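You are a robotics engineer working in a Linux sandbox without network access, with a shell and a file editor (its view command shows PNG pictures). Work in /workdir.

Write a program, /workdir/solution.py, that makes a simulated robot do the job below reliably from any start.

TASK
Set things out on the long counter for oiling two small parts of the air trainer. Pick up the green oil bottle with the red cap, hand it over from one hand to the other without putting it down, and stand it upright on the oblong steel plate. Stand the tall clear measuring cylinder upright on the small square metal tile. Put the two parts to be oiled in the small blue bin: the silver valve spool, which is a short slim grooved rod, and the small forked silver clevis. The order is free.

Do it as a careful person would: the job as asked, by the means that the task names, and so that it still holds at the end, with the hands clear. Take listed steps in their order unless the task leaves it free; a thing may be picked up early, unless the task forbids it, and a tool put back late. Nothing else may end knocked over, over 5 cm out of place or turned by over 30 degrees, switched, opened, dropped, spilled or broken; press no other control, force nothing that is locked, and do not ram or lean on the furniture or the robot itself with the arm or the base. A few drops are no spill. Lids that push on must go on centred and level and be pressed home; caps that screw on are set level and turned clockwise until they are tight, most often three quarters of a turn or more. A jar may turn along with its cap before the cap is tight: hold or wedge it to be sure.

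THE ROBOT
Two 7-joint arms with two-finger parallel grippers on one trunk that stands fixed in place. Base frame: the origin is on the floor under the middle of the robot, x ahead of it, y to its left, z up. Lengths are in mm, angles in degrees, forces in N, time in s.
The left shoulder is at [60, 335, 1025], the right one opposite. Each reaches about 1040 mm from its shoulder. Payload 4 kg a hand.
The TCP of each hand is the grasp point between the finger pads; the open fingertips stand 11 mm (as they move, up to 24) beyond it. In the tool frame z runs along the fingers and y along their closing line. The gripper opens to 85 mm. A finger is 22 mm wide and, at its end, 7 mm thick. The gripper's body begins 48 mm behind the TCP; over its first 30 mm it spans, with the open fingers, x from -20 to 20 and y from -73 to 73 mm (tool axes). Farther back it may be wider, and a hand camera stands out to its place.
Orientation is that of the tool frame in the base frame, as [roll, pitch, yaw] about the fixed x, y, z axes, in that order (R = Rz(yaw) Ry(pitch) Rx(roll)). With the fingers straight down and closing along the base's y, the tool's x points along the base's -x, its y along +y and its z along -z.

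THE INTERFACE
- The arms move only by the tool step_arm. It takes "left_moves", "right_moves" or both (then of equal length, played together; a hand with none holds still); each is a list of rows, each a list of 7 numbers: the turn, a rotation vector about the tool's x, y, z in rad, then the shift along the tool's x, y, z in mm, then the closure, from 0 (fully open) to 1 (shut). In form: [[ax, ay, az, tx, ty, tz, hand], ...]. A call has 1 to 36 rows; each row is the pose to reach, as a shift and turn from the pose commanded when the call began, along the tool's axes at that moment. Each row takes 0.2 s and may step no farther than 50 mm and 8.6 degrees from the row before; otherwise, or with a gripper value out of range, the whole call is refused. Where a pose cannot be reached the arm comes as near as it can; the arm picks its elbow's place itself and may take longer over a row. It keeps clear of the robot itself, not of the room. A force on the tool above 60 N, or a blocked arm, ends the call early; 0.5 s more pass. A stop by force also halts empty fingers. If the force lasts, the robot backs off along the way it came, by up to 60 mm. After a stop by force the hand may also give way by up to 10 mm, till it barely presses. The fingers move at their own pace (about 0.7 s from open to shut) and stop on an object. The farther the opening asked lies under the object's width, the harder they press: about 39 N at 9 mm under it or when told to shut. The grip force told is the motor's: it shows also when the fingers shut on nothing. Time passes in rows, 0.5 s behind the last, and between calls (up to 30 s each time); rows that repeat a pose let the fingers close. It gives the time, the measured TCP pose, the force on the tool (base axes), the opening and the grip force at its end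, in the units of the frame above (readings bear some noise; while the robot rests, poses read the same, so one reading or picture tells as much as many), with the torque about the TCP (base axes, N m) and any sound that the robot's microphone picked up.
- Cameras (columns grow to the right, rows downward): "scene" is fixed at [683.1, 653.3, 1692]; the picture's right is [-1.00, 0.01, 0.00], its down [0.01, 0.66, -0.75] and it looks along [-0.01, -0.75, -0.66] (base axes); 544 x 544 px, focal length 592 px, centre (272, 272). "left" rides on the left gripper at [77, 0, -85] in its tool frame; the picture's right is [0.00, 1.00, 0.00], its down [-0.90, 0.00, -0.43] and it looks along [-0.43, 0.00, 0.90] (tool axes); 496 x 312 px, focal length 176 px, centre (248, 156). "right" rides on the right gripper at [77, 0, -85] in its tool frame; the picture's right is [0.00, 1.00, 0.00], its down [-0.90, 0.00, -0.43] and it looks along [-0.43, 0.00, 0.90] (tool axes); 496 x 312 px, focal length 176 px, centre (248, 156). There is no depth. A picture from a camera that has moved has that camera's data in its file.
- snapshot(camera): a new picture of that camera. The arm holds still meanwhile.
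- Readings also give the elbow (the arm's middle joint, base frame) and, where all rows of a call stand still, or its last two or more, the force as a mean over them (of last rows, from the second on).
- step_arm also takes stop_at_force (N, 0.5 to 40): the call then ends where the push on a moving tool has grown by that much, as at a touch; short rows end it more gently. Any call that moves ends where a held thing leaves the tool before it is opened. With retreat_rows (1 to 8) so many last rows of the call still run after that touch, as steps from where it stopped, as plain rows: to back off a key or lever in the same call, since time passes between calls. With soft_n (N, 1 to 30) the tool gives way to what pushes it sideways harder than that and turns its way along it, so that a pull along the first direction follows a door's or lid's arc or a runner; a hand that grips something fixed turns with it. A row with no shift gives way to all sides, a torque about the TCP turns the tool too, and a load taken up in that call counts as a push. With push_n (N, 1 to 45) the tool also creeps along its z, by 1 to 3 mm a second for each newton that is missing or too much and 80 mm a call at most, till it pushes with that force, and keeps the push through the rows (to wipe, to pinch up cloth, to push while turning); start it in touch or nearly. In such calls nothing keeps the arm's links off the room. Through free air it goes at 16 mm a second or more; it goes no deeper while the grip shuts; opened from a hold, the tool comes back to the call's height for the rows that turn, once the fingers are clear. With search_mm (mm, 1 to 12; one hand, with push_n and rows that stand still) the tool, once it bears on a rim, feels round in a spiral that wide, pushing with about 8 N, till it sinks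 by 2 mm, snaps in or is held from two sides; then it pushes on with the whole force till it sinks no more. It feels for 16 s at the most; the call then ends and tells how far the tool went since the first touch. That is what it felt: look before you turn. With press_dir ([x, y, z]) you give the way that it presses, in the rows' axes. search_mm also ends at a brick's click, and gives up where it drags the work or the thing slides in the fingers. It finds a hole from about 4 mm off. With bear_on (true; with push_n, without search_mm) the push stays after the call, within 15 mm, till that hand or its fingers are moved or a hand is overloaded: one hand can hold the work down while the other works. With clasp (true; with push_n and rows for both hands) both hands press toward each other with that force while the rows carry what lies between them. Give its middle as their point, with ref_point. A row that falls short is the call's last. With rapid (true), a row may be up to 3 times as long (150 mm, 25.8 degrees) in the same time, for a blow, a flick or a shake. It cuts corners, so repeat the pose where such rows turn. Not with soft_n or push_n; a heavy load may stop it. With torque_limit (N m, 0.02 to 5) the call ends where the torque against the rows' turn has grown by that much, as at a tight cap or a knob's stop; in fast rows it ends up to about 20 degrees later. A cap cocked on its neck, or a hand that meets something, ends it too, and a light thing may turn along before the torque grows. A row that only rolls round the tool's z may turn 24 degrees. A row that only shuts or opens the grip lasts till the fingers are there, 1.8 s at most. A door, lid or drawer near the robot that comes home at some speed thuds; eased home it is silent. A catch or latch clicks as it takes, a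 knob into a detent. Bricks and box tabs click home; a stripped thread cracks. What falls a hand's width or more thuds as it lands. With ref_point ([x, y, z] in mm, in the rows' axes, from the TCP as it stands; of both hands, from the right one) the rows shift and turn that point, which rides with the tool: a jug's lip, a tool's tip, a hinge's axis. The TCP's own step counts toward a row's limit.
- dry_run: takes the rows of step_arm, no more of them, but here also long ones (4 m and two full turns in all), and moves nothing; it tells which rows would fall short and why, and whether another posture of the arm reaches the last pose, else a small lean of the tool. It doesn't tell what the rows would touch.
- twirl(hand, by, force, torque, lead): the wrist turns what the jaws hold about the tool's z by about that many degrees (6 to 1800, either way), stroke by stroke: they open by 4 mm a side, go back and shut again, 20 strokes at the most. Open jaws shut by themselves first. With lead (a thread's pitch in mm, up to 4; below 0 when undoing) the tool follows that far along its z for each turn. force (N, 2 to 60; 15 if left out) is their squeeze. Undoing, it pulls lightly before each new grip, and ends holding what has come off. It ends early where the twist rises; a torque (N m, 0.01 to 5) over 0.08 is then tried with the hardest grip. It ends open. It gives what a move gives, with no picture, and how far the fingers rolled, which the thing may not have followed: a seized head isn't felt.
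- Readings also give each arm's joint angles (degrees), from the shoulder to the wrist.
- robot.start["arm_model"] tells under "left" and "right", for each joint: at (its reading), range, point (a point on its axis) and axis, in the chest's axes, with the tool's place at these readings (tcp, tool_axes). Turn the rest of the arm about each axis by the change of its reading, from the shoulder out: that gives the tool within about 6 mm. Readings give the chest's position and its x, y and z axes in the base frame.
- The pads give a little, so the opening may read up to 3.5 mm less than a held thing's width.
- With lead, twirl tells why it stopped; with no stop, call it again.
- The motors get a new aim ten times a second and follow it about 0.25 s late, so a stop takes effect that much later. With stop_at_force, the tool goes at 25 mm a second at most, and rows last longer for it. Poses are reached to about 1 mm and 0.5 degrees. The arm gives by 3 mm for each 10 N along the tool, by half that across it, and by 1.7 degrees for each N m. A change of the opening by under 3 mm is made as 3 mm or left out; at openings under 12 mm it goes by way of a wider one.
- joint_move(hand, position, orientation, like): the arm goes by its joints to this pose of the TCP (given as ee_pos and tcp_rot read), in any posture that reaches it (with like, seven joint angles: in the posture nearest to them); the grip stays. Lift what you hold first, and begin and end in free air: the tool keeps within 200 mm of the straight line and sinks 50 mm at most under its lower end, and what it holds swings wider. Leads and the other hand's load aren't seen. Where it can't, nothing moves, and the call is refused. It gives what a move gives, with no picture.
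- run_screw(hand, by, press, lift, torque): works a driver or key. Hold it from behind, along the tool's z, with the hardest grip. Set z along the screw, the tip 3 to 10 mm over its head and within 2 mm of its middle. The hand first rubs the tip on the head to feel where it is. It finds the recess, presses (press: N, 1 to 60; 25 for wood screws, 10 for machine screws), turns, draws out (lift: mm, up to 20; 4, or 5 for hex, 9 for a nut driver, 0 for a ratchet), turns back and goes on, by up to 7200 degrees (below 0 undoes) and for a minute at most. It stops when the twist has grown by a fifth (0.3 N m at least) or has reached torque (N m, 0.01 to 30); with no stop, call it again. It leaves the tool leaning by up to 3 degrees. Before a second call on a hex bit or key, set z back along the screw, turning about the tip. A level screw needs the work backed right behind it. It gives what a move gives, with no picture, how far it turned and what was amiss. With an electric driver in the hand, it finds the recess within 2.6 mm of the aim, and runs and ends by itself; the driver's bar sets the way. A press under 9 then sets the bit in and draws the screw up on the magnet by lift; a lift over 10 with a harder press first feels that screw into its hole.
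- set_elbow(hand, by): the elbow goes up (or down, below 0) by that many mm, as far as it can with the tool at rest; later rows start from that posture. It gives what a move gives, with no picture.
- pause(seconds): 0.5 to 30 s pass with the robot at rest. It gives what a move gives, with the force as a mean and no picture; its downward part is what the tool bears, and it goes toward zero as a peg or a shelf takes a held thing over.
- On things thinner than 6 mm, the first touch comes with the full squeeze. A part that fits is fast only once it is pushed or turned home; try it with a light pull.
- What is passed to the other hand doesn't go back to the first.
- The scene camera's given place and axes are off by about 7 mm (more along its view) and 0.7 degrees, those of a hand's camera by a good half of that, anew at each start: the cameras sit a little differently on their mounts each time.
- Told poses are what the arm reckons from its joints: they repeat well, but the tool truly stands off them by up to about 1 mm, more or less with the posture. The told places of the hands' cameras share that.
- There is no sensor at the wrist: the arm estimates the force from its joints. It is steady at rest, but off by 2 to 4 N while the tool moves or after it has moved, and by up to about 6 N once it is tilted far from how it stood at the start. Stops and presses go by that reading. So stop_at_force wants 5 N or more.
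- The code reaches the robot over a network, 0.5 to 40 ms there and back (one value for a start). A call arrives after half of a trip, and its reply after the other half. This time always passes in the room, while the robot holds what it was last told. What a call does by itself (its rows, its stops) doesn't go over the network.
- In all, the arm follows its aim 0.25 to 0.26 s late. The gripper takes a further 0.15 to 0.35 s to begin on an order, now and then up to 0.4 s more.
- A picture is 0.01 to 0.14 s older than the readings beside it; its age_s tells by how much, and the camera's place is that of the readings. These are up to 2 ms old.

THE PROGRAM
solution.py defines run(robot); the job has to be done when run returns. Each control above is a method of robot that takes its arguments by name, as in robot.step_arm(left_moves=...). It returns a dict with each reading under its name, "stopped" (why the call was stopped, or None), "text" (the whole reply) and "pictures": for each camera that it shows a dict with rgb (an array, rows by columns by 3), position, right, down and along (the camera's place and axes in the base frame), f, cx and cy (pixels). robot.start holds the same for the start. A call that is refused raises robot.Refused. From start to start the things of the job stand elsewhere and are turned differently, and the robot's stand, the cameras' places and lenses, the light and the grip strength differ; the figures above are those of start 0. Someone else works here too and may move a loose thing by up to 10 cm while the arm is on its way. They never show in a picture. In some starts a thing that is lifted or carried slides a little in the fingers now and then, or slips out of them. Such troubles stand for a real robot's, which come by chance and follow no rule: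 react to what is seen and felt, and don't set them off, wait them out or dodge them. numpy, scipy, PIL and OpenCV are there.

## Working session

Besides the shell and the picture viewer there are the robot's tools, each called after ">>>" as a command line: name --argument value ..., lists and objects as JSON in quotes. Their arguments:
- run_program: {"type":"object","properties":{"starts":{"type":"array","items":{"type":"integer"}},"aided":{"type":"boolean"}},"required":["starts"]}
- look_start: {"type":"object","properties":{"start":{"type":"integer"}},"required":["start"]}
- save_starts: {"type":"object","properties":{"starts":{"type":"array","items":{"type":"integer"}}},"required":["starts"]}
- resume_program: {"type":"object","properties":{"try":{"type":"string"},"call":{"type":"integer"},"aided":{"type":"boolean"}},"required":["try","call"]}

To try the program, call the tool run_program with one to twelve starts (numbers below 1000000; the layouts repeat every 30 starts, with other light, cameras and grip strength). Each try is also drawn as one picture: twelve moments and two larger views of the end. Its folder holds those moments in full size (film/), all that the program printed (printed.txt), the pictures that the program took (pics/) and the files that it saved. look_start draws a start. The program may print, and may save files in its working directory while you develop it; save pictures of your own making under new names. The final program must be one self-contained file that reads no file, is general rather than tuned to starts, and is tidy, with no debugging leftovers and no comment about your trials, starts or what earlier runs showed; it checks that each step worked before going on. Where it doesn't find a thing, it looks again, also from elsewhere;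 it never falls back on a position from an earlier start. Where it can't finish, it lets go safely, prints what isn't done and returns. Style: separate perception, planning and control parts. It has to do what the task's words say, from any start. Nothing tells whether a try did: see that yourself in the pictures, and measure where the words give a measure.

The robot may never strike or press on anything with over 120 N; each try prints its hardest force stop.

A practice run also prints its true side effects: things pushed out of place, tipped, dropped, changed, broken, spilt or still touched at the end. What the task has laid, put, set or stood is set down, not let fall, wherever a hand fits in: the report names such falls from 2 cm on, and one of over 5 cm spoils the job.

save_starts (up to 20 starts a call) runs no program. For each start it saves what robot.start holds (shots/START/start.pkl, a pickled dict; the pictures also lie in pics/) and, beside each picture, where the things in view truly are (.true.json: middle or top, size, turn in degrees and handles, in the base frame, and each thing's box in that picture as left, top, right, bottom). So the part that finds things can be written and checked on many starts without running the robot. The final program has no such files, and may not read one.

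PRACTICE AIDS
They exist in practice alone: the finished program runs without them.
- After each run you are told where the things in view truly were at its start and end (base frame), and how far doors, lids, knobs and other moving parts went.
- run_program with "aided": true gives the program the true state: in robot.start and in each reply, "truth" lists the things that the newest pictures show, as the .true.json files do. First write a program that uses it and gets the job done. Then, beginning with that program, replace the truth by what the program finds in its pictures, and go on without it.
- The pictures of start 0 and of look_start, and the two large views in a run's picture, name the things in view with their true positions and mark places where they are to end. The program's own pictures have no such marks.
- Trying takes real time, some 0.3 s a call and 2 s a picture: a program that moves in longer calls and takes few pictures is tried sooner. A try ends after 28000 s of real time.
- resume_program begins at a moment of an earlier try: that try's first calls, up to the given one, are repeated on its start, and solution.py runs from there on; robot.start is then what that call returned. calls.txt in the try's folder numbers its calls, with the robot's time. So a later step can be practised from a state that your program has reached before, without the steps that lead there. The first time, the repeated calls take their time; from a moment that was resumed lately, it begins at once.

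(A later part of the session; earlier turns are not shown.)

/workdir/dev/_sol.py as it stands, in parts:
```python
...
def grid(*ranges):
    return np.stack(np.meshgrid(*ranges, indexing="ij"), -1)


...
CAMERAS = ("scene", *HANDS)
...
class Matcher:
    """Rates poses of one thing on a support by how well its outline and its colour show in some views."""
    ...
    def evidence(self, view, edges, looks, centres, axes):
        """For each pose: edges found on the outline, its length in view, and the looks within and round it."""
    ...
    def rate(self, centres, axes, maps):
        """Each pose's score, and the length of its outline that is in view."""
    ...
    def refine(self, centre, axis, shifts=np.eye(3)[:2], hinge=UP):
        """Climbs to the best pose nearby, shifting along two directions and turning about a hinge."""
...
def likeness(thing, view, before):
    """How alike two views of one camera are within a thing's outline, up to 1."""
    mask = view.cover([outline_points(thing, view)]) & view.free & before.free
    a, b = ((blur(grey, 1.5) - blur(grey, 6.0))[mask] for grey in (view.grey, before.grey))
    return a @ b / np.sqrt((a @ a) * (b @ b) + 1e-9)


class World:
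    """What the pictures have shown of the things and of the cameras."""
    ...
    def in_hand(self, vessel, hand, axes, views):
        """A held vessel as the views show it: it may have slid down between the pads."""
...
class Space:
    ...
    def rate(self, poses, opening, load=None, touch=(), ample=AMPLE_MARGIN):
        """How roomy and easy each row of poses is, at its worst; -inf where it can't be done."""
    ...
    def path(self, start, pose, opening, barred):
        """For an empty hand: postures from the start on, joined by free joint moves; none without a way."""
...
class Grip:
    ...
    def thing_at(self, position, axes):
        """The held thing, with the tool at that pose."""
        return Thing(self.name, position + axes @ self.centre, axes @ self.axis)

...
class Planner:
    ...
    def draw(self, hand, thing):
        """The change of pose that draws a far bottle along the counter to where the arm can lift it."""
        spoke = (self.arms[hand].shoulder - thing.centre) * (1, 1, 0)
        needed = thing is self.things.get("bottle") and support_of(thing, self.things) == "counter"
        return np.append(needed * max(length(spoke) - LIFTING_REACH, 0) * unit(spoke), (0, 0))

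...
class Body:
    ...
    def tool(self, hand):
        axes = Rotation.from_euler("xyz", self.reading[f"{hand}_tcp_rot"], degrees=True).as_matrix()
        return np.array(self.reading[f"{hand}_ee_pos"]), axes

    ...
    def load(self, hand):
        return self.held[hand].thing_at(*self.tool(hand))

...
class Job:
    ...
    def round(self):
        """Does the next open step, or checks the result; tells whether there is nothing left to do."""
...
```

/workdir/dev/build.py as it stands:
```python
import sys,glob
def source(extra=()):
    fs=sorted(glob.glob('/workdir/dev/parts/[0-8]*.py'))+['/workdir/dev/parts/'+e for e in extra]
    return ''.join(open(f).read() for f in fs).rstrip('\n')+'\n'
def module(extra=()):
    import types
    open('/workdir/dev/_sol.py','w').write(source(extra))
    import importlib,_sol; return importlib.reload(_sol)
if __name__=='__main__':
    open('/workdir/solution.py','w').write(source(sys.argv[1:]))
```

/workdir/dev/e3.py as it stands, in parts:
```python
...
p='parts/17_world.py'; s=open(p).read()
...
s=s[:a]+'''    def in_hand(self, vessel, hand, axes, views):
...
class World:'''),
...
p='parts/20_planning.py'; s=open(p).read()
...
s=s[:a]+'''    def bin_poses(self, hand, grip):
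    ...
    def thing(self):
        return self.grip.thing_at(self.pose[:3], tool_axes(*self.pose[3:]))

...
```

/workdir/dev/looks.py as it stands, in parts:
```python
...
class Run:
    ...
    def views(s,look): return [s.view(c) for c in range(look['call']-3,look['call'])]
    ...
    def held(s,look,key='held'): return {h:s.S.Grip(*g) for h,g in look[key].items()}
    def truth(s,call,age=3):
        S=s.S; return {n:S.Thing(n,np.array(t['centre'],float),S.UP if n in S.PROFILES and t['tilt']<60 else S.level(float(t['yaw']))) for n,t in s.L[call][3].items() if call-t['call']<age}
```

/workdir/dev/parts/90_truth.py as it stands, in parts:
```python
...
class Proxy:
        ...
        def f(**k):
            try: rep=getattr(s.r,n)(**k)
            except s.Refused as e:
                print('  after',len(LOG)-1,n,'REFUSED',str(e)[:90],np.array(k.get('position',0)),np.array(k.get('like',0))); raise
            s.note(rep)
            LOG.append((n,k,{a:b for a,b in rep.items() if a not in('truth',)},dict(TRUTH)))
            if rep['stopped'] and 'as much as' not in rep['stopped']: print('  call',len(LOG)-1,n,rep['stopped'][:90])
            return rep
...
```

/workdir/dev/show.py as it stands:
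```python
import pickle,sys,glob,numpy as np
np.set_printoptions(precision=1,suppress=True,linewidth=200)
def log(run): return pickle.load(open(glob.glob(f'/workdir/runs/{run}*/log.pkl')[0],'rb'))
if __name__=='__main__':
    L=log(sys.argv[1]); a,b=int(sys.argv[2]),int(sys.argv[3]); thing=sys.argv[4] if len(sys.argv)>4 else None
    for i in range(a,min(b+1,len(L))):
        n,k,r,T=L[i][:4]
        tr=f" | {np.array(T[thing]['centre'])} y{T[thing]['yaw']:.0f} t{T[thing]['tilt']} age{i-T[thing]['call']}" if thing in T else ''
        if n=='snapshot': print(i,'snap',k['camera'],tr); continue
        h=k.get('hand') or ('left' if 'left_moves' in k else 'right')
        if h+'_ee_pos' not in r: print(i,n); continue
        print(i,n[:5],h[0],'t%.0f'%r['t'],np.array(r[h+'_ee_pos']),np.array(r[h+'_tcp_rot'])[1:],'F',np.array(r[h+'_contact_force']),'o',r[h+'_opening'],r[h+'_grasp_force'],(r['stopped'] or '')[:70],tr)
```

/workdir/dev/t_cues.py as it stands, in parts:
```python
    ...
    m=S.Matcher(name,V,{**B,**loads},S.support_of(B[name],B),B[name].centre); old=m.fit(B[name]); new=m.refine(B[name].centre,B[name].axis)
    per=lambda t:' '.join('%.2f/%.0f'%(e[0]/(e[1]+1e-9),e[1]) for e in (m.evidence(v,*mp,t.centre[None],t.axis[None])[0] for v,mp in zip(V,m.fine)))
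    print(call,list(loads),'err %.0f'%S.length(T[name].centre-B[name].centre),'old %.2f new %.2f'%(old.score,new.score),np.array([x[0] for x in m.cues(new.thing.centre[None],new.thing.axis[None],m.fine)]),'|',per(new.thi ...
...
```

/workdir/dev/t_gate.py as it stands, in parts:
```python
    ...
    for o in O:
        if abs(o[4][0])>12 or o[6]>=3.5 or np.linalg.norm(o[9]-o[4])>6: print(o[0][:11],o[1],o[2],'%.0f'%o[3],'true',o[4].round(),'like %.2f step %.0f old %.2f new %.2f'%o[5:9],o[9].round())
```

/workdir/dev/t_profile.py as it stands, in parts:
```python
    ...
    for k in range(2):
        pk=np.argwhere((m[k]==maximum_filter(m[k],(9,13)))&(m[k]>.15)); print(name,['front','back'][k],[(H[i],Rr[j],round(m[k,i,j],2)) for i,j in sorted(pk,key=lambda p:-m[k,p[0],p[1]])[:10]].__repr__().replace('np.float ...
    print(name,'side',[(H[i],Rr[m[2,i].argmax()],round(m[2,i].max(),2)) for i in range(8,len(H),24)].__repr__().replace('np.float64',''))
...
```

```bash
cd /workdir/dev; python3 - <<'E'
import pickle,numpy as np
np.set_printoptions(precision=2,suppress=True,linewidth=200)
D=pickle.load(open('/tmp/part.pkl','rb')); DROPS=np.arange(-6,27,1.0)
q=lambda x:np.percentile(x,[0,1,5,25,50,75,95,99,100])
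for mode,f in(('1-D',lambda s:s[:,2].max(-1)),('2-D',lambda s:s.max((1,2)))):
  ratio=lambda r:f(r['hand'])[DROPS>=9].max()/f(r['hand'])[DROPS<=4].max()
  for n in('clevis','spool'):
    for e in(False,True):
      A=[r for r in D if r['name']==n and r['endwise']==e and -r['d'][2]<5]
      print(mode,n,e,q([ratio(r) for r in A]))
  print('slid',[(r['run'][-2:],r['call'],round(ratio(r),2)) for r in D if -r['d'][2]>5])
print([(r['run'],r['call'],r['d'].round(1),r['dt'].round(1),r['tilt'],round(r['pitch'])) for r in D if 2<-r['d'][2]<5][::3])
r=[r for r in D if -r['d'][2]>5][2]; print(r['hand'][:,2].max(-1))
E
```

```text
1-D clevis False [0.25 0.31 0.41 0.57 0.67 0.77 0.9  0.99 1.09]
1-D clevis True [0.42 0.43 0.46 0.55 0.62 0.71 1.13 1.47 1.51]
1-D spool False [0.29 0.29 0.29 0.41 0.46 0.5  0.59 0.62 0.63]
1-D spool True [0.13 0.19 0.24 0.31 0.38 0.47 0.65 0.86 1.15]
slid [('41', 186, np.float32(1.47)), ('41', 190, np.float32(1.42)), ('41', 194, np.float32(1.22)), ('41', 198, np.float32(1.33)), ('41', 202, np.float32(1.49)), ('41', 205, np.float32(1.49)), ('41', 209, np.float32(1.43)), ('41', 212, np.float32(1.44)), ('41', 216, np.float32(1.55)), ('41', 220, np.float32(1.55)), ('41', 223, np.float32(1.49)), ('41', 227, np.float32(1.28)), ('79', 236, np.float32(1.47)), ('79', 240, np.float32(2.09)), ('79', 244, np.float32(1.49)), ('79', 248, np.float32(1.48)), ('79', 251, np.float32(1.85)), ('79', 255, np.float32(1.32)), ('79', 258, np.float32(1.21)), ('79', 262, np.float32(1.42)), ('79', 266, np.float32(1.34)), ('79', 270, np.float32(1.54)), ('79', 273, np.float32(1.49)), ('79', 277, np.float32(1.42)), ('79', 281, np.float32(1.58)), ('79', 285, np.float32(1.73)), ('79', 289, np.float32(1.36)), ('79', 293, np.float32(1.24))]
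2-D clevis False [0.4  0.46 0.56 0.72 0.8  0.85 0.96 1.01 1.07]
2-D clevis True [0.38 0.4  0.44 0.64 0.84 1.02 1.19 1.3  1.32]
2-D spool False [0.35 0.37 0.44 0.49 0.57 0.65 0.72 0.76 0.77]
2-D spool True [0.25 0.28 0.32 0.39 0.45 0.52 0.71 0.81 0.88]
slid [('41', 186, np.float32(1.34)), ('41', 190, np.float32(1.52)), ('41', 194, np.float32(1.27)), ('41', 198, np.float32(1.33)), ('41', 202, np.float32(1.55)), ('41', 205, np.float32(1.46)), ('41', 209, np.float32(1.49)), ('41', 212, np.float32(1.44)), ('41', 216, np.float32(1.44)), ('41', 220, np.float32(1.55)), ('41', 223, np.float32(1.49)), ('41', 227, np.float32(1.36)), ('79', 236, np.float32(1.16)), ('79', 240, np.float32(1.25)), ('79', 244, np.float32(1.11)), ('79', 248, np.float32(1.2)), ('79', 251, np.float32(1.28)), ('79', 255, np.float32(1.09)), ('79', 258, np.float32(1.15)), ('79', 262, np.float32(1.06)), ('79', 266, np.float32(1.28)), ('79', 270, np.float32(1.24)), ('79', 273, np.float32(1.23)), ('79', 277, np.float32(1.17)), ('79', 281, np.float32(1.28)), ('79', 285, np.float32(1.24)), ('79', 289, np.float32(1.3)), ('79', 293, np.float32(0.99))]
[('020_start47', 234, array([-1.8, -0.8, -2.7]), array([-2.5,  1.1,  2. ]), 10, 71), ('020_start47', 254, array([-2.4,  0.7, -2.2]), array([-2.7, -0.2,  1.9]), 23, 84), ('020_start47', 273, array([-2.6,  0.3, -2.1]), array([-2.6,  0.4,  2.1]), 26, 88), ('021_start68', 274, array([ 0.6, -0.4, -3. ]), array([-0.7,  0.5,  2.9]), 19, 69), ('021_start68', 286, array([ 0.5, -0.2, -3. ]), array([-0.1,  0.4,  3. ]), 31, 81), ('021_start68', 298, array([ 0.4, -0.4, -3.4]), array([-0.3,  0.6,  3.4]), 33, 83), ('021_start68', 309, array([-0.2, -0.2, -3.6]), array([-0.7,  0.2,  3.6]), 33, 83), ('021_start68', 321, array([-0.1, -0.4, -2.8]), array([-0.5,  0.3,  2.8]), 34, 84), ('021_start68',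 333, array([ 0.3,  0.1, -3. ]), array([0.1, 0.1, 3. ]), 36, 86), ('021_start68', 345, array([-0.2, -0.6, -2.7]), array([-0.6,  0.3,  2.7]), 38, 89), ('021_start68', 357, array([-1. , -1.2, -2.6]), array([-1.6,  0.3,  2.6]), 38, 88), ('021_start68', 369, array([-0.3, -1. , -3.6]), array([-1. ,  0.5,  3.6]), 38, 88), ('021_start68', 381, array([-0.9, -0.8, -2.7]), array([-1.3,  0. ,  2.7]), 39, 89), ('022_start79', 330, array([ 1.3,  0. , -2.1]), array([-0.3,  1.2,  2.1]), 2, 70), ('022_start79', 342, array([ 1.6, -0.2, -2. ]), array([-0.1,  1.5,  2.1]), 2, 70), ('022_start79', 354, array([ 1.3, -0.7, -2.1]), array([-0.5,  1.4,  2. ]), 2, 70)]
[0.2  0.22 0.25 0.24 0.27 0.29 0.29 0.3  0.32 0.35 0.37 0.38 0.37 0.36 0.36 0.36 0.38 0.41 0.43 0.45 0.44 0.44 0.42 0.4  0.4  0.4  0.39 0.37 0.36 0.34 0.33 0.32 0.29]
```

```bash
cd /workdir/dev; export OMP_NUM_THREADS=1 OPENBLAS_NUM_THREADS=1
cat > t_hand.py <<'E'
import build,looks,sys,numpy as np,cv2,data
S=build.module(); np.set_printoptions(precision=2,suppress=True,linewidth=220)
R=looks.Run(S,sys.argv[1]); a,b=int(sys.argv[2]),int(sys.argv[3]); ims=[]; last=None
for lk in R.looks:
    call=lk['call']-1
    if not a-8<=call<=b: continue
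    V=R.views(lk); T=R.truth(call,3)
    for h,g in R.held(lk).items():
        if g.name not in S.PROFILES or call<a: continue
        pos,axes=R.tool(call,h); load=g.thing_at(pos,axes); c=S.CAMERAS.index(h)
        m=S.Matcher(g.name,V,{},None,load.centre); shifts=np.array([-load.axis,np.cross(load.axis,axes[:,1])])
        off=S.grid(np.arange(0.0,61,6),np.arange(-6,7,3)); C=load.centre+off.reshape(-1,2)@shifts
        sc=m.rate(C,np.tile(load.axis,(len(C),1)),m.coarse)[0].reshape(off.shape[:2]).max(1)
        slid=(load.centre-T[g.name].centre)@load.axis if g.name in T else np.nan
        near=m.refine(load.centre,load.axis,shifts,axes[:,1]); tr=m.refine(load.centre-np.nan_to_num(slid)*load.axis,load.axis,shifts,axes[:,1])
        per=lambda t:' '.join('%.2f/%.0f'%(e[0]/(e[1]+1e-9),e[1]) for e in (m.evidence(v,*mp,t.centre[None],t.axis[None])[0] for v,mp in zip(V,m.fine)))
        print(call,h,'h%.0f'%g.height,'slid %.0f'%slid,'like %.2f'%(S.likeness(load,V[c],last[c]) if last else 0),'near %.2f(%.0f) true %.2f(%.0f)'%(near.score,(load.centre-near.thing.centre)@load.axis,tr.score,(load.centre-tr.thing.centre)@load.axis),sc,'|',per(near.thing),'|',per(tr.thing))
        ims.append(np.hstack([cv2.resize(data.draw(S,v,[load],1),(312*v.rgb.shape[1]//v.rgb.shape[0],312)) for v in V]))
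    last=V
cv2.imwrite('m0.png',np.vstack(ims[:4])[...,::-1])
E
python3 t_hand.py 022_start79 32 70; python3 t_hand.py 022_start68 32 90
```

```text
40 right h88 slid 26 like 0.23 near 0.28(13) true 0.35(30) [0.14 0.16 0.19 0.22 0.23 0.25 0.25 0.2  0.18 0.17 0.15] | 0.00/0 0.00/0 0.35/532 | 0.00/0 0.00/0 0.45/525
44 right h101 slid 14 like 0.52 near 0.35(-3) true 0.41(15) [0.26 0.23 0.3  0.31 0.28 0.23 0.22 0.22 0.2  0.18 0.15] | 0.00/0 0.00/0 0.40/587 | 0.00/0 0.00/0 0.51/442
48 right h101 slid 13 like 0.58 near 0.49(13) true 0.48(14) [0.21 0.23 0.33 0.37 0.31 0.28 0.27 0.25 0.22 0.21 0.18] | 0.70/201 0.00/0 0.51/477 | 0.68/206 0.00/0 0.49/469
52 right h101 slid 14 like 0.69 near 0.55(14) true 0.55(15) [0.24 0.27 0.38 0.41 0.33 0.3  0.27 0.24 0.21 0.21 0.18] | 0.72/198 0.00/0 0.58/531 | 0.71/198 0.00/0 0.59/531
56 right h101 slid 14 like 0.90 near 0.32(-0) true 0.55(15) [0.24 0.26 0.37 0.41 0.32 0.29 0.27 0.25 0.22 0.2  0.18] | 0.39/196 0.00/0 0.38/579 | 0.78/194 0.00/0 0.55/528
60 right h101 slid 14 like 0.71 near 0.32(-0) true 0.49(14) [0.25 0.26 0.34 0.36 0.29 0.26 0.24 0.23 0.21 0.21 0.18] | 0.21/76 0.00/0 0.37/529 | 0.68/102 0.00/0 0.52/517
64 right h101 slid 14 like 0.59 near 0.33(-4) true 0.55(15) [0.23 0.23 0.34 0.35 0.29 0.27 0.25 0.24 0.21 0.21 0.18] | 0.14/69 0.00/0 0.39/535 | 0.71/112 0.00/0 0.59/530
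68 right h101 slid 14 like 1.00 near 0.31(-3) true 0.52(14) [0.23 0.22 0.34 0.35 0.29 0.26 0.25 0.23 0.21 0.21 0.17] | 0.10/76 0.00/0 0.38/531 | 0.66/111 0.00/0 0.56/484
40 right h35 slid 29 like 0.08 near 0.40(2) true 0.40(27) [0.22 0.15 0.15 0.18 0.2  0.24 0.16 0.11 0.12 0.1  0.08] | 0.24/103 0.00/0 0.68/173 | 0.33/61 0.00/0 0.47/518
44 right h35 slid 28 like 0.56 near 0.31(-1) true 0.48(28) [0.19 0.15 0.14 0.13 0.2  0.25 0.16 0.11 0.11 0.09 0.07] | 0.30/175 0.00/0 0.41/199 | 0.61/191 0.00/0 0.57/474
48 right h35 slid 28 like 0.53 near 0.27(1) true 0.51(28) [0.2  0.14 0.13 0.16 0.23 0.28 0.17 0.13 0.14 0.13 0.1 ] | 0.20/273 0.00/0 0.48/171 | 0.63/238 0.00/0 0.59/474
52 right h35 slid 28 like 0.67 near 0.23(2) true 0.48(27) [0.18 0.15 0.14 0.14 0.24 0.28 0.18 0.13 0.14 0.11 0.08] | 0.21/251 0.00/0 0.37/157 | 0.46/194 0.00/0 0.55/515
56 right h35 slid 29 like 0.72 near 0.24(2) true 0.48(28) [0.16 0.11 0.11 0.15 0.18 0.25 0.18 0.1  0.12 0.09 0.08] | 0.20/74 0.00/0 0.45/124 | 0.47/61 0.00/0 0.54/515
60 right h35 slid 28 like 0.65 near 0.27(0) true 0.47(27) [0.18 0.11 0.12 0.16 0.17 0.23 0.16 0.09 0.12 0.1  0.08] | 0.00/0 0.00/0 0.37/183 | 0.61/25 0.00/0 0.52/516
64 right h35 slid 29 like 0.62 near 0.27(1) true 0.44(27) [0.18 0.09 0.11 0.14 0.19 0.23 0.14 0.1  0.13 0.1  0.08] | 0.17/13 0.00/0 0.39/178 | 0.67/28 0.00/0 0.49/520
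68 right h35 slid 28 like 0.98 near 0.29(2) true 0.53(28) [0.16 0.09 0.09 0.13 0.2  0.28 0.16 0.12 0.13 0.1  0.08] | 0.22/10 0.24/259 0.52/148 | 0.93/25 0.75/170 0.59/474
72 right h35 slid 28 like 0.98 near 0.24(2) true 0.52(28) [0.15 0.13 0.15 0.16 0.22 0.28 0.16 0.11 0.14 0.11 0.1 ] | 0.19/10 0.18/399 0.49/147 | 0.96/25 0.60/192 0.66/476
76 right h35 slid 28 like 0.96 near 0.26(2) true 0.39(28) [0.18 0.17 0.17 0.19 0.21 0.28 0.19 0.15 0.18 0.15 0.14] | 0.21/10 0.24/549 0.53/125 | 0.54/28 0.45/510 0.40/514
80 right h35 slid 28 like 0.93 near 0.21(6) true 0.45(28) [0.16 0.17 0.21 0.21 0.25 0.34 0.24 0.17 0.18 0.15 0.12] | 0.00/0 0.20/526 0.36/137 | 0.86/25 0.37/501 0.66/444
88 left h89 slid 28 like 0.35 near 0.28(10) true 0.53(30) [0.16 0.2  0.23 0.22 0.32 0.41 0.32 0.26 0.26 0.25 0.23] | 0.36/93 0.31/563 0.37/434 | 0.68/191 0.52/529 0.68/568
```

View /workdir/dev/m0.png

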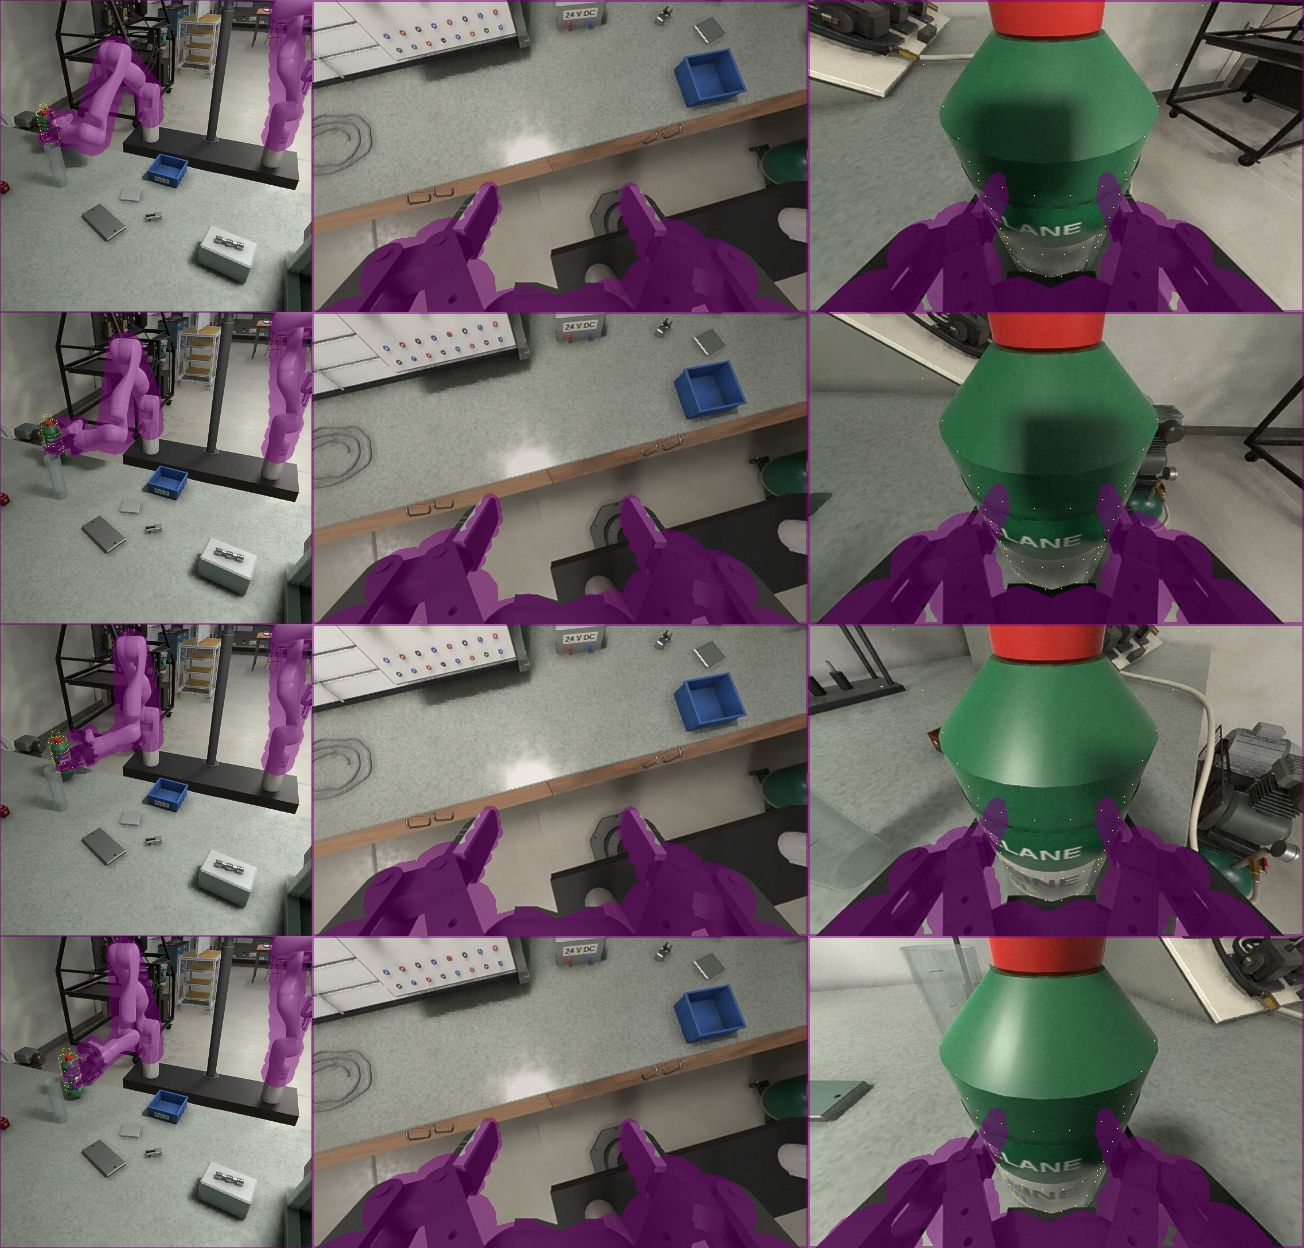

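```bash
cd /workdir/dev; export OMP_NUM_THREADS=1 OPENBLAS_NUM_THREADS=1
cat > t_inhand3.py <<'E'
"""in_hand on logged looks with a held vessel: error against the truth, without the likeness gate"""
import build,looks,sys,glob,os,pickle,numpy as np,cv2
cv2.setNumThreads(1)
S=build.module()
def one(run):
    R=looks.Run(S,run); out=[]; last=None
    for lk in R.looks:
        call=lk['call']-1; T=R.truth(call,3)
        for h,g in R.held(lk).items():
            if g.name not in S.PROFILES: continue
            pos,axes=R.tool(call,h); load=g.thing_at(pos,axes); slid=(load.centre-T[g.name].centre)@load.axis if g.name in T else np.nan
            V=R.views(lk); W=S.World(); seen=W.in_hand(load,h,axes,V)
            out.append((run,call,g.name,slid,(load.centre-seen.centre)@load.axis,g.height))
    return out
if __name__=='__main__':
    from multiprocessing import Pool
    runs=[os.path.basename(r) for a in sys.argv[1:] for r in sorted(glob.glob('/workdir/runs/'+a))]
    with Pool(2) as p: D=sum(p.map(one,runs,1),[])
    for n in S.PROFILES:
        A=[d for d in D if d[2]==n]; print(n,len(A),'with truth',sum(np.isfinite(d[3]) for d in A))
        print('  slides',[(d[0][-2:],d[1],round(d[3]),round(d[4])) for d in A if d[3]>=8])
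        print('  false',[(d[0][-2:],d[1],round(d[3]),round(d[4]),round(d[5])) for d in A if d[3]<8 and abs(d[4])>8])
        print('  unknown',[(d[0][-2:],d[1],round(d[4]),round(d[5])) for d in A if np.isnan(d[3]) and abs(d[4])>8])
E
time python3 t_inhand3.py '017*' '019*' '020*' '021*' '022*' | sed 's/np.float64//g; s/np.int64//g'
```

```text
bottle 740 with truth 740
  slides [('35', 62, 53, 53), ('35', 79, 23, 19), ('37', 44, 54, 53), ('39', 147, 25, 24), ('41', 89, 30, 31), ('62', 129, 29, 29), ('68', 44, 51, 51), ('68', 40, 29, 0), ('68', 44, 28, 28), ('68', 48, 28, 28), ('68', 52, 28, 27), ('68', 56, 29, 28), ('68', 60, 28, 27), ('68', 64, 29, 28), ('68', 68, 28, 28), ('68', 72, 28, 28), ('68', 76, 28, 0), ('68', 80, 28, 28), ('68', 88, 28, 29), ('79', 40, 26, 13), ('79', 44, 14, 0), ('79', 48, 13, 13), ('79', 52, 14, 14), ('79', 56, 14, 16), ('79', 60, 14, 15), ('79', 64, 14, 14), ('79', 68, 14, 14), ('79', 72, 14, 15), ('79', 76, 14, 14), ('79', 80, 14, 14), ('79', 84, 14, 14), ('79', 92, 14, 0), ('79', 99, 14, 0), ('79', 103, 14, 15), ('79', 107, 15, 0), ('79', 111, 15, 15), ('79', 115, 15, 16)]
  false []
  unknown []
cylinder 302 with truth 302
  slides [('42', 41, 12, 11), ('68', 226, 51, 49), ('74', 49, 49, 48), ('74', 53, 46, 15), ('74', 56, 31, 14), ('74', 59, 31, 14), ('74', 62, 31, 13), ('74', 66, 31, 15)]
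  false []
  unknown []
real	1m53.331s
user	3m35.591s
sys	0m4.704s
```

```bash
cd /workdir/dev; export OMP_NUM_THREADS=1 OPENBLAS_NUM_THREADS=1
python3 t_inhand3.py '008*' '009*' '012*' '016*' 2>&1 | tail -8 | sed 's/np.float64//g; s/np.int64//g'; python3 show.py 022_start74 30 95 cylinder | grep -v 'snap [lr]'; python3 t_hand.py 022_start74 45 56
```

```text
    with Pool(2) as p: D=sum(p.map(one,runs,1),[])
                             ~~~~~^^^^^^^^^^^^
    return self._map_async(func, iterable, mapstar, chunksize).get()
           ~~~~~~~~~~~~~~~~~~~~~~~~~~~~~~~~~~~~~~~~~~~~~~~~~~~~~~~^^
    raise self._value
TypeError: Grip.__init__() missing 1 required positional argument: 'up'
31 step_ l t78 [ 659.3 -303.8 1013.3] [-58.1 -54.1] F [-2.  -0.5 -4.6] o 85.2 0.0   | [ 680. -330.  985.] y-35 t0 age0
32 snap scene  | [ 680. -330.  985.] y-35 t0 age0
35 step_ l t81 [ 675.6 -327.7  995.1] [-57.7 -55. ] F [-1.   0.7 -3.9] o 85.2 0.1   | [ 680. -330.  985.] y-35 t0 age0
36 step_ l t83 [ 675.6 -327.7  995. ] [-57.7 -55. ] F [-1.   0.8 -3.8] o 53.2 0.0   | [ 680. -330.  985.] y-35 t0 age0
37 step_ l t84 [ 675.9 -327.5  995.4] [-57.7 -55. ] F [-1.7  0.2 -3.7] o 49.6 44.1   | [ 679. -331.  985.] y-35 t0 age0
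38 step_ l t85 [ 675.7 -327.4 1023.5] [-57.7 -55. ] F [-2.   0.1 -3.4] o 49.6 43.7   | [ 679. -331. 1013.] y-35 t0 age0
39 snap scene  | [ 679. -331. 1013.] y-35 t0 age0
42 step_ l t89 [ 697. -277. 1046.] [-58.1 -54.1] F [-1.9  1.8 -5.2] o 49.6 44.3   | [ 700. -281. 1036.] y-34 t0 age0
43 snap scene  | [ 700. -281. 1036.] y-34 t0 age0
46 step_ l t93 [ 727.9 -205.5 1044.3] [-57.6 -53.5] F [-1.9  1.4 -4.6] o 50.0 43.7   | [ 733. -212.  985.] y-28 t0 age0
47 snap scene  | [ 733. -212.  985.] y-28 t0 age0
50 step_ l t96 [ 736.5 -183.9 1093.7] [-57.7 -53.4] F [-0.7  0.6 -3.7] o 50.8 43.9   | [ 742. -191.  990.] y-28 t1 age0
51 snap scene  | [ 742. -191.  990.] y-28 t1 age0
54 snap scene  | [ 743. -191.  990.] y-28 t1 age0
57 snap scene  | [ 743. -191.  990.] y-28 t1 age0
60 snap scene  | [ 743. -191.  990.] y-28 t1 age0
63 step_ l t102 [ 737.1 -184.3 1089.1] [-58.2 -53.3] F [-2.2 -0.6 -2.2] o 50.8 43.6 stopped in row 5 (left hand): the force on the tool changed by as much  | [ 743. -191.  985.] y-28 t1 age0
64 snap scene  | [ 743. -191.  985.] y-28 t1 age0
67 step_ l t104 [ 735.7 -184.7 1090.8] [-58.  -53.9] F [-1.8  1.2 -1. ] o 37.6 0.1 stopped in row 4 (left hand): the force on the tool changed by as much  | [ 745. -189.  985.] y-28 t1 age0
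68 step_ l t106 [ 736.7 -183.9 1088.9] [-57.9 -53.4] F [-0.5  0.6 -2.5] o 85.2 0.0   | [ 743. -190.  985.] y-27 t0 age0
69 step_ l t109 [ 735.8 -184.7 1220.8] [-57.6 -53.4] F [-1.9  0.5 -4.1] o 85.2 0.2   | [ 743. -190.  985.] y-27 t0 age0
70 snap scene  | [ 743. -190.  985.] y-27 t0 age0
73 joint l t111 [ 736.  -184.4 1220.3] [-57.7 -53.4] F [-1.8 -0.6 -1.7] o 85.2 0.0   | [ 743. -190.  985.] y-27 t0 age0
74 joint l t114 [ 642.6  236.5 1282.2] [-45.6 -35.2] F [-1.1  1.1 -1.2] o 85.2 0.0   | [ 743. -190.  985.] y-27 t0 age0
75 joint l t116 [ 359.3  379.7 1229.7] [-35.2 -15.1] F [ 0.   1.9 -1.2] o 85.2 0.2   | [ 743. -190.  985.] y-27 t0 age0
76 joint l t121 [ 429.7  150.1 1250.3] [-24.8  -0.1] F [-2.6  2.1 -2.7] o 85.2 0.0   | [ 743. -190.  985.] y-27 t0 age0
78 joint l t123 [ 670.3  130.6 1218.9] [-34.9  -8. ] F [-2.  -0.6 -2.6] o 85.2 0.1   | [ 743. -190.  985.] y-27 t0 age0
80 joint l t126 [ 559.7   10.1 1209.8] [-28.  -65.2] F [-0.6 -0.1 -1.3] o 85.2 0.1   | [ 743. -190.  985.] y-27 t0 age0
82 joint l t130 [ 359.9  379.8 1229.9] [-35.2 -14.9] F [-1.3  0.  -1.8] o 85.2 0.0   | [ 743. -190.  985.] y-27 t0 age0
84 joint r t133 [ 430.5 -429.7 1249.9] [-24.7   0.1] F [-1.9  1.   2.2] o 85.2 0.1   | [ 743. -190.  985.] y-27 t0 age0
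86 joint r t135 [ 620.4 -470.1 1230.6] [-40. -10.] F [-0.1  0.5  0.8] o 85.2 0.1   | [ 743. -190.  985.] y-27 t0 age0
88 joint r t139 [ 580.7 -229.9 1210.3] [-27.9  65.1] F [-0.2  1.9  1.5] o 85.2 0.0   | [ 743. -190.  985.] y-27 t0 age0
90 joint r t142 [ 349.9 -500.3 1230.4] [-34.9   9.8] F [-1.2  1.1  3.8] o 85.2 0.1   | [ 743. -190.  985.] y-27 t0 age0
92 snap scene  | [ 743. -190.  985.] y-27 t0 age0
93 step_ l t150 [ 360.2  379.9 1229.8] [-35.1 -14.9] F [ 0.1  1.7 -3.5] o 85.2 0.0   | [ 743. -190.  985.] y-27 t0 age0
94 joint l t152 [ 408.6  300.3 1209.4] [-41.4 -17.1] F [-0.3  0.2 -2.6] o 85.2 0.0   | [ 743. -190.  985.] y-27 t0 age0
95 snap scene  | [ 743. -190.  985.] y-27 t0 age0
45 left h95 slid 1 like 0.77 near 0.37(1) true 0.37(1) [0.26 0.15 0.13 0.1  0.1  0.09 0.07 0.07 0.08 0.1  0.1 ] | 0.50/132 0.46/404 0.38/17 | 0.50/132 0.46/404 0.38/17
49 left h95 slid 49 like 0.21 near 0.17(-12) true 0.44(47) [0.06 0.07 0.09 0.11 0.12 0.14 0.15 0.2  0.28 0.25 0.21] | 0.07/100 0.25/354 0.34/7 | 0.47/166 0.59/313 0.46/62
53 left h143 slid 46 like 0.39 near 0.31(15) true 0.44(43) [0.14 0.14 0.15 0.15 0.17 0.18 0.21 0.26 0.27 0.25 0.21] | 0.34/128 0.40/273 0.28/17 | 0.40/188 0.57/302 0.56/43
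56 left h158 slid 31 like 1.00 near 0.35(14) true 0.44(28) [0.15 0.15 0.17 0.2  0.23 0.26 0.26 0.23 0.2  0.19 0.19] | 0.30/150 0.47/270 0.40/29 | 0.39/188 0.58/298 0.54/43
```

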